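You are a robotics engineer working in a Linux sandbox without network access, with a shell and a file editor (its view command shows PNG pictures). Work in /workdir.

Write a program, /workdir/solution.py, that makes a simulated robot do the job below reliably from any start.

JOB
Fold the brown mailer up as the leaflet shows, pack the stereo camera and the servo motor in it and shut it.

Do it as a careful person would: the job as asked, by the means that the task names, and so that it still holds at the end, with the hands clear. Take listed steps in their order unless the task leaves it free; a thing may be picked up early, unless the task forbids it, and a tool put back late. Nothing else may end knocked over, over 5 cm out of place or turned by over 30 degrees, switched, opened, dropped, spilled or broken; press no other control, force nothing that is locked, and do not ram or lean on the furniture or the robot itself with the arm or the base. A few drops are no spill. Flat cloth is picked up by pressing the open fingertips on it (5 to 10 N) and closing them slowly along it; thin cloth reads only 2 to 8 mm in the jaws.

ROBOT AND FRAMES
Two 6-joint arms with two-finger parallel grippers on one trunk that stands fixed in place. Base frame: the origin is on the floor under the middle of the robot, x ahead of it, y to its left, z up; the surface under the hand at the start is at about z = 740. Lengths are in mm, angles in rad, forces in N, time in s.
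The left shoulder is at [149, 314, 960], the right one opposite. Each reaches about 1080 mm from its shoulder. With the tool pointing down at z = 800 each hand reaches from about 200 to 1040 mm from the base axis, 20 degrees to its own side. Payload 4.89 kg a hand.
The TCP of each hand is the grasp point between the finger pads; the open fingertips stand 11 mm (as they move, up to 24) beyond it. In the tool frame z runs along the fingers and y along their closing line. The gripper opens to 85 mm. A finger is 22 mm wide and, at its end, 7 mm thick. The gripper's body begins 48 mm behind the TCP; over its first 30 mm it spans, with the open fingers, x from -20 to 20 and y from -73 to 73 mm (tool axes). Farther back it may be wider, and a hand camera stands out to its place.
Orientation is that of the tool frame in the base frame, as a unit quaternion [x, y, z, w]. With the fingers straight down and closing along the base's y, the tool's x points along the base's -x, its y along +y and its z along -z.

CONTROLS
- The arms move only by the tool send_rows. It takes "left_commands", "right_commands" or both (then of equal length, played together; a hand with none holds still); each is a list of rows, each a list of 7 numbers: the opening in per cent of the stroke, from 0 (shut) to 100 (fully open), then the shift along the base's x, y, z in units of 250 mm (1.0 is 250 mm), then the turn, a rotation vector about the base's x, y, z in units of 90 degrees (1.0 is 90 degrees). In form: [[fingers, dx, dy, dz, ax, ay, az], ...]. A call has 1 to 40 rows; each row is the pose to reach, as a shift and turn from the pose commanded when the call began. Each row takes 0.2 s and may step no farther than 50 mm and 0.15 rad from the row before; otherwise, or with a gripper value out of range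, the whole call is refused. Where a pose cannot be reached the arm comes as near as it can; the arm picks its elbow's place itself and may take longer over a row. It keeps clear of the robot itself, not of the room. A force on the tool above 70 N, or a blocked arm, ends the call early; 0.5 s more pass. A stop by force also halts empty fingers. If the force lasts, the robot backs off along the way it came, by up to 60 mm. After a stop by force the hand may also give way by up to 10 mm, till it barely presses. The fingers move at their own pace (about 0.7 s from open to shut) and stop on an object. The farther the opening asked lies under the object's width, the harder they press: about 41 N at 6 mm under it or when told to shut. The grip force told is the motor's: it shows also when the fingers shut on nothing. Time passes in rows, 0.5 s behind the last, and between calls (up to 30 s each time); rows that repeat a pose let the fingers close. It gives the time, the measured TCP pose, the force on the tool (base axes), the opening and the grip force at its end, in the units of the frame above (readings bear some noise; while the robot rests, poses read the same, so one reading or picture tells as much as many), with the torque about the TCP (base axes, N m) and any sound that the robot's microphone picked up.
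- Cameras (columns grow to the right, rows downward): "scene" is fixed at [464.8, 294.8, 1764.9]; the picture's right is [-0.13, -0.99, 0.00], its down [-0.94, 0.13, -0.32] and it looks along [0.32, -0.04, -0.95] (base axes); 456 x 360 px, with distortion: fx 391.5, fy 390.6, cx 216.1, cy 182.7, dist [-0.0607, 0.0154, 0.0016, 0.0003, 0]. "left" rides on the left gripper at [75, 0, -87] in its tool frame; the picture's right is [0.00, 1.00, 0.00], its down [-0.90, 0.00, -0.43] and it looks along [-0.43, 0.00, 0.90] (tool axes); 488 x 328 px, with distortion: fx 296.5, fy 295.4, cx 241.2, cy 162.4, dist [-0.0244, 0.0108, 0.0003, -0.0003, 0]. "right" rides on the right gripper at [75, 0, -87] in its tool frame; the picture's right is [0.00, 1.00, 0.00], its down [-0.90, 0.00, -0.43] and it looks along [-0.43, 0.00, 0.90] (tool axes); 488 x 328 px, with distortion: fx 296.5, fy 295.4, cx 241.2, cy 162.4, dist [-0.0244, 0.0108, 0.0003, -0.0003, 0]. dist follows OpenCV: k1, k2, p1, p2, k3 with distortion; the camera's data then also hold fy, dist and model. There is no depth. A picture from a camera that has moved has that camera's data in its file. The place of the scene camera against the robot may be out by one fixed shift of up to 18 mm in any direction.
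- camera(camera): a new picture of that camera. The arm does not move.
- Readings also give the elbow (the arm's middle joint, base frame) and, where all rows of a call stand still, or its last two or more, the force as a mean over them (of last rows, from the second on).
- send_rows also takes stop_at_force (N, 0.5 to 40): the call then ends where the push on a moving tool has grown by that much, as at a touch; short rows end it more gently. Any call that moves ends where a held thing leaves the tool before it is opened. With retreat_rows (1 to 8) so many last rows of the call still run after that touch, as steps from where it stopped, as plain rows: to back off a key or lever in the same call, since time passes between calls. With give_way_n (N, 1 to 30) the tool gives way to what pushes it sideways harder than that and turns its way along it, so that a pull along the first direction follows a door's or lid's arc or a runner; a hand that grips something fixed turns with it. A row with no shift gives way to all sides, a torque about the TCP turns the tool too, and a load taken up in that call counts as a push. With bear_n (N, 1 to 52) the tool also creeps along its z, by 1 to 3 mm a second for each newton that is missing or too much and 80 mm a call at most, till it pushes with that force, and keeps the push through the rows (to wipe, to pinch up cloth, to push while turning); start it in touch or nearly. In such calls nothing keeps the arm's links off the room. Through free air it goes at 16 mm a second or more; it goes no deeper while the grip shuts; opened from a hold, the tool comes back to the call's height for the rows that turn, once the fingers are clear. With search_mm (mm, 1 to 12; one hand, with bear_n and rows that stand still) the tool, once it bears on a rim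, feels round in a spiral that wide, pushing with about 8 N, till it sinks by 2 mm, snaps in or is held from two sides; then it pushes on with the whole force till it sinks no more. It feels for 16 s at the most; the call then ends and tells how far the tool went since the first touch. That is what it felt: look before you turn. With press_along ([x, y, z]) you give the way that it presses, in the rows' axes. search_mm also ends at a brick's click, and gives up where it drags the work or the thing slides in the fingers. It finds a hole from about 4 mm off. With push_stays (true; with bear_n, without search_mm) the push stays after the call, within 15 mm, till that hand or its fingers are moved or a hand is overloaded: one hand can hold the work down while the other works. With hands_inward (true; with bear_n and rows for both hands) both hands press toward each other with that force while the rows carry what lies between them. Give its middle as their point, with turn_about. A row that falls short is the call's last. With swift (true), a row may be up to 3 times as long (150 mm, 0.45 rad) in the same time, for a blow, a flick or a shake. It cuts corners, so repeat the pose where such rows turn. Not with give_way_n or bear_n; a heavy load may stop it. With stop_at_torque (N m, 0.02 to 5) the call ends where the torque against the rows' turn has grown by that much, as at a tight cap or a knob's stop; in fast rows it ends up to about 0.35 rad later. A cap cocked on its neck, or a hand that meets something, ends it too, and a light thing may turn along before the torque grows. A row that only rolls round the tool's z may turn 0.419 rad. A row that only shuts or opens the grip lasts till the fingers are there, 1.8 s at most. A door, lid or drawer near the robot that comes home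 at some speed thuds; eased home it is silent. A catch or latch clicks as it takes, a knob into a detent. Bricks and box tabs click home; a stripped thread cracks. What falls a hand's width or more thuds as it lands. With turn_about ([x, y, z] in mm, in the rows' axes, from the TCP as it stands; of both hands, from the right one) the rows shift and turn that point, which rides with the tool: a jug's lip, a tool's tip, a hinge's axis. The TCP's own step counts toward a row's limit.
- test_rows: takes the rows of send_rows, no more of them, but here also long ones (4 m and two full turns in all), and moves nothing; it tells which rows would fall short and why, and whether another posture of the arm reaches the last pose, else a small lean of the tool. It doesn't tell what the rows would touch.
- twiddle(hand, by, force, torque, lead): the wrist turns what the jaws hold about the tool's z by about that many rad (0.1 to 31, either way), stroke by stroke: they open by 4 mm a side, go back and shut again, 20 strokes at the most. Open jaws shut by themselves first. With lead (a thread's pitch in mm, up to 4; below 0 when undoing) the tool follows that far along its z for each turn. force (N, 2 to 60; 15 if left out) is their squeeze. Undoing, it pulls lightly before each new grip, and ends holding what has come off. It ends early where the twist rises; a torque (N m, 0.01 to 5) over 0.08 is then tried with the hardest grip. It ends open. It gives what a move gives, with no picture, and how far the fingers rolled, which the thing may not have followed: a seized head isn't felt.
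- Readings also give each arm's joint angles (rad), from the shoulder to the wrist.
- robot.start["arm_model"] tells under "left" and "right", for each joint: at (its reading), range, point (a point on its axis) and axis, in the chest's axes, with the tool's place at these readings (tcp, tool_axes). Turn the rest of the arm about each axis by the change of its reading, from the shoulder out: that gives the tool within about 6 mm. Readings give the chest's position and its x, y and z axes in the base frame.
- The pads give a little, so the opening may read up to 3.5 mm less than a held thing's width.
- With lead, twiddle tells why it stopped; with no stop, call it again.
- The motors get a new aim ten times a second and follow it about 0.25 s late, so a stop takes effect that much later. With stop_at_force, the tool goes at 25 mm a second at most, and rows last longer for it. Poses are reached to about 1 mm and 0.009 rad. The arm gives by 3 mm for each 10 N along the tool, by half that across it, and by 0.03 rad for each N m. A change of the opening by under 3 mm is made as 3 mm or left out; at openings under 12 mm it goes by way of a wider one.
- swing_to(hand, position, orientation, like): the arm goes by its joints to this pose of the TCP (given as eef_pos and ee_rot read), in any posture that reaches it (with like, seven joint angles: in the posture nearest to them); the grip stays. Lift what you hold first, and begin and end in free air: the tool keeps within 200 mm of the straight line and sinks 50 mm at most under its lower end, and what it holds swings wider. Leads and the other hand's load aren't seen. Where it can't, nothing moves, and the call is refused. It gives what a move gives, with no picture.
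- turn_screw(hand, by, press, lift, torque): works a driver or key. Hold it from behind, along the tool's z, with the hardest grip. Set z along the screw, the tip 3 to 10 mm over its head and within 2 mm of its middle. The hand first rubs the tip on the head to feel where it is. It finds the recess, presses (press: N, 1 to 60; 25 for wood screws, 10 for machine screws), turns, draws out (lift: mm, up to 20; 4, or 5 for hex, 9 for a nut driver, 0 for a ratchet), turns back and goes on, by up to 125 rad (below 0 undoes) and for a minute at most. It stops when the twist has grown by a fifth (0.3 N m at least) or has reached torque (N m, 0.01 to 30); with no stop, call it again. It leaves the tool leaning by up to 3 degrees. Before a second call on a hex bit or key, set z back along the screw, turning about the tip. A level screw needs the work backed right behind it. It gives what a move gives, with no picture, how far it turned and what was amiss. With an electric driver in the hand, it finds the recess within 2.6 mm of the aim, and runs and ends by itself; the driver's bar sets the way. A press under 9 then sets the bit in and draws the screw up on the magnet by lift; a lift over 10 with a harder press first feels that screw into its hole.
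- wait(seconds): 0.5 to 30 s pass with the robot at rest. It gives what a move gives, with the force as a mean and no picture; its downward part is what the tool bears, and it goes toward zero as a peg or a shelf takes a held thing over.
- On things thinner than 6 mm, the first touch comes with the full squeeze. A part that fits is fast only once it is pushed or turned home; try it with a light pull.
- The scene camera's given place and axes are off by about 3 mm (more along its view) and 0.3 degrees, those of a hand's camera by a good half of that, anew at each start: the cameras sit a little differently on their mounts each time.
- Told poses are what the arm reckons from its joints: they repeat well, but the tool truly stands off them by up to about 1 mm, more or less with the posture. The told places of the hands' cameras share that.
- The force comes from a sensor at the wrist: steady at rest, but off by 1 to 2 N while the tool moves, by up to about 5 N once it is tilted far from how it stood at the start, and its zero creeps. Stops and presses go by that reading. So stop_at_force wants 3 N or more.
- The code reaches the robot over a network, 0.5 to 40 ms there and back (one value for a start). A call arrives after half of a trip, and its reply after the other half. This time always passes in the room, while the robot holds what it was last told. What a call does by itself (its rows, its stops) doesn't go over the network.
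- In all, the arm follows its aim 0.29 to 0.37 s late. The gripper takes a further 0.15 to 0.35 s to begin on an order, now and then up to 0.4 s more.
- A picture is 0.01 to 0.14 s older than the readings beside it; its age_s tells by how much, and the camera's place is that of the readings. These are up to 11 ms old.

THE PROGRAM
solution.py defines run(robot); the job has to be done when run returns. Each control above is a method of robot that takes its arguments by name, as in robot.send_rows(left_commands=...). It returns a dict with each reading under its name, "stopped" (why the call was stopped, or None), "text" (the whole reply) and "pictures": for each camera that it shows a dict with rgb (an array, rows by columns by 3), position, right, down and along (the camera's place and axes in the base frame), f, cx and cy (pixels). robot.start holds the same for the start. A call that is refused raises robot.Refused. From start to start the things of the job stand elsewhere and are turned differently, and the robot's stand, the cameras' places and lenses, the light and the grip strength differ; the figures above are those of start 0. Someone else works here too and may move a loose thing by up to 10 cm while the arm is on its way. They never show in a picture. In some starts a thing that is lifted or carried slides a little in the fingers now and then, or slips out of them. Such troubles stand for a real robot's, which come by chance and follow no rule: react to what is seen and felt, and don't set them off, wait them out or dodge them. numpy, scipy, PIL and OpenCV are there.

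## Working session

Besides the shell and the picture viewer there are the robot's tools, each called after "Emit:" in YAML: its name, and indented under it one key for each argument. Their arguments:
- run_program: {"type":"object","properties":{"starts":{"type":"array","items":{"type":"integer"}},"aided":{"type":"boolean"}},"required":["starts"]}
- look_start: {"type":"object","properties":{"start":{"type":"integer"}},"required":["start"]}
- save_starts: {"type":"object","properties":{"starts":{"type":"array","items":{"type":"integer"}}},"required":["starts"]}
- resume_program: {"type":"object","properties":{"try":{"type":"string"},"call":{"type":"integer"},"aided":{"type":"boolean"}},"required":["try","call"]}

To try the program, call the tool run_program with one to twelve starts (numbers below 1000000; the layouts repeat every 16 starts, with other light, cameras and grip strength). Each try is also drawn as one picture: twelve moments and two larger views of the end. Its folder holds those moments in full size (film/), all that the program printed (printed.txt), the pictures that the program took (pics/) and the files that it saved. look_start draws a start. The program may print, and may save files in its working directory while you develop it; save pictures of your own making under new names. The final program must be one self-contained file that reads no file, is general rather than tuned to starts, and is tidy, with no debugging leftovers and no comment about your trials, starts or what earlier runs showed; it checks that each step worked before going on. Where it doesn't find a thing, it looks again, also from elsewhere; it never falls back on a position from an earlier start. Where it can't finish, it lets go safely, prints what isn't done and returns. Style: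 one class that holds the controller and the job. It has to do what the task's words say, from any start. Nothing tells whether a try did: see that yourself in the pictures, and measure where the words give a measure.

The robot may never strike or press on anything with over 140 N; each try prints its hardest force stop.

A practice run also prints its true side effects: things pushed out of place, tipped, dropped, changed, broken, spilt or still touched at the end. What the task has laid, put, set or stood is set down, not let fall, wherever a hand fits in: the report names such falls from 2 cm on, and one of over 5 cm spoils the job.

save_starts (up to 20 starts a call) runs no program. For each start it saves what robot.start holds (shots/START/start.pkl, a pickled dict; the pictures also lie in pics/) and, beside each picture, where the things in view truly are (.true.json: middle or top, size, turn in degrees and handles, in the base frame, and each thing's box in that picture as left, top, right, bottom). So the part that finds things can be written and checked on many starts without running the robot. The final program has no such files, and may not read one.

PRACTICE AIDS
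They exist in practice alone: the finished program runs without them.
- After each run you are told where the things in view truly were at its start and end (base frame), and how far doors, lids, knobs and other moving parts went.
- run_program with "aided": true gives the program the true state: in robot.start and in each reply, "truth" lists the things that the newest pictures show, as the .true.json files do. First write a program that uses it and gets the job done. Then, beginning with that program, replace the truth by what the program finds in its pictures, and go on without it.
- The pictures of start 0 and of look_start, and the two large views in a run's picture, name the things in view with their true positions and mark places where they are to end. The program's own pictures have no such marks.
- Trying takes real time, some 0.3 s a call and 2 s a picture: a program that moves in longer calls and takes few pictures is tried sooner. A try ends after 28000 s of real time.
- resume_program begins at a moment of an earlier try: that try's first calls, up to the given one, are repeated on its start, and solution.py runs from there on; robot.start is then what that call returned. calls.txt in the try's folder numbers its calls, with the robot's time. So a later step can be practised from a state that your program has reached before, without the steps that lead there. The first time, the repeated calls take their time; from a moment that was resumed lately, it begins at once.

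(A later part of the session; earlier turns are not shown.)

View /tmp/re.png

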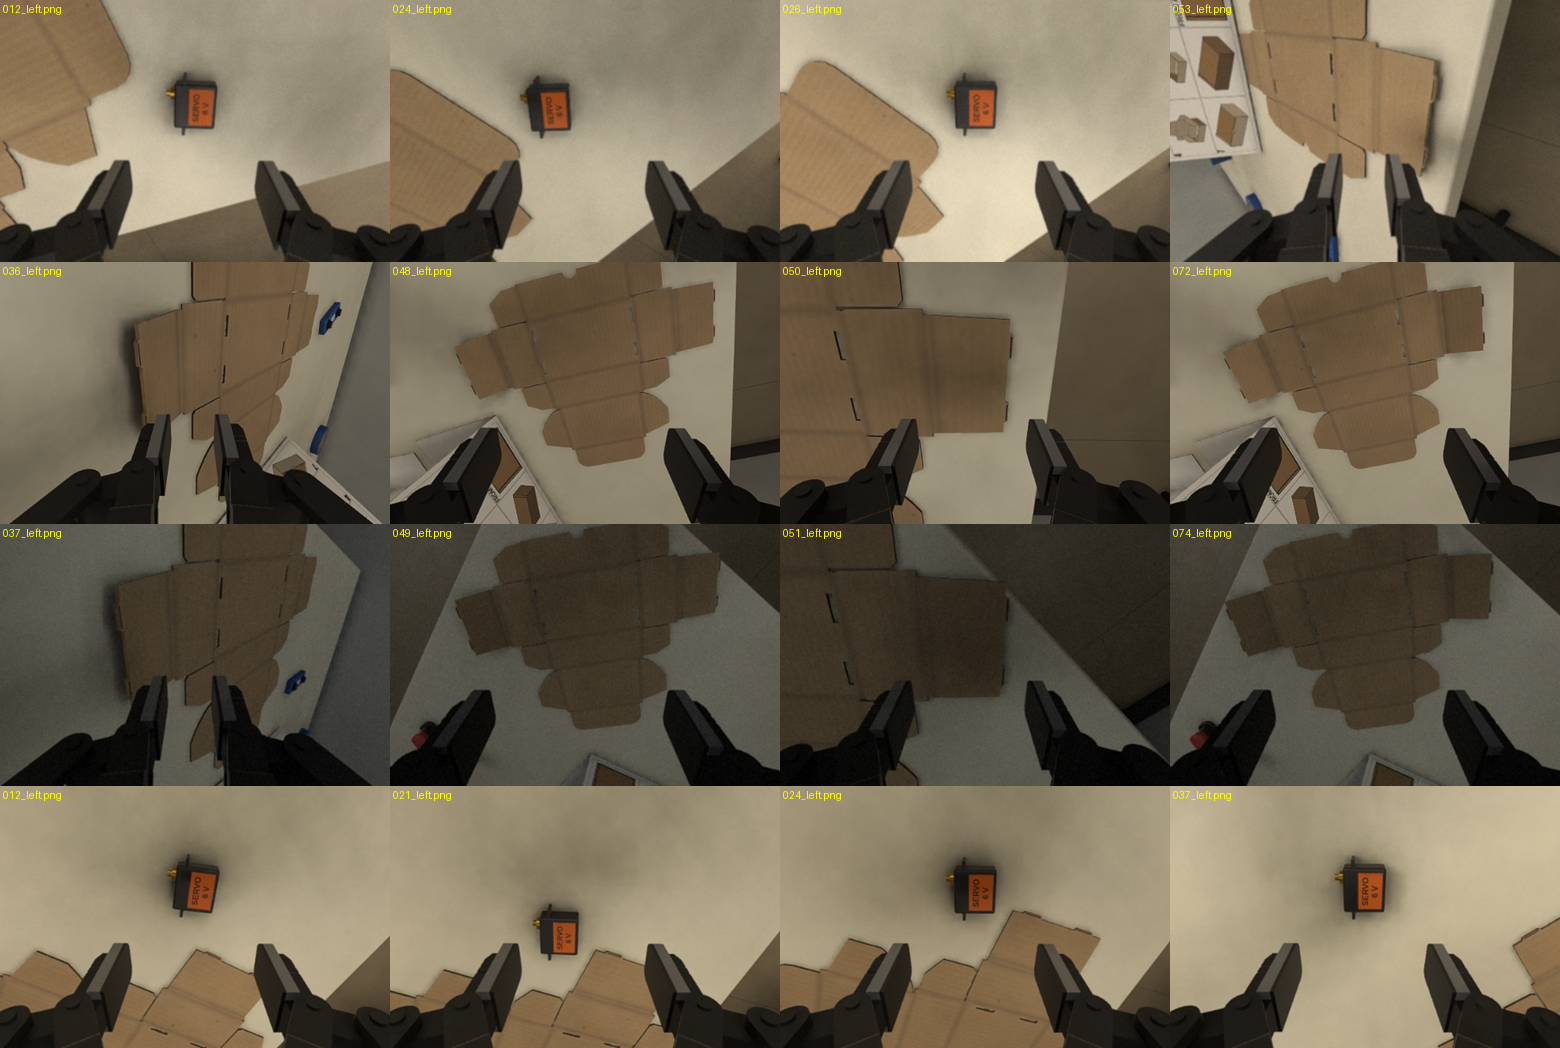

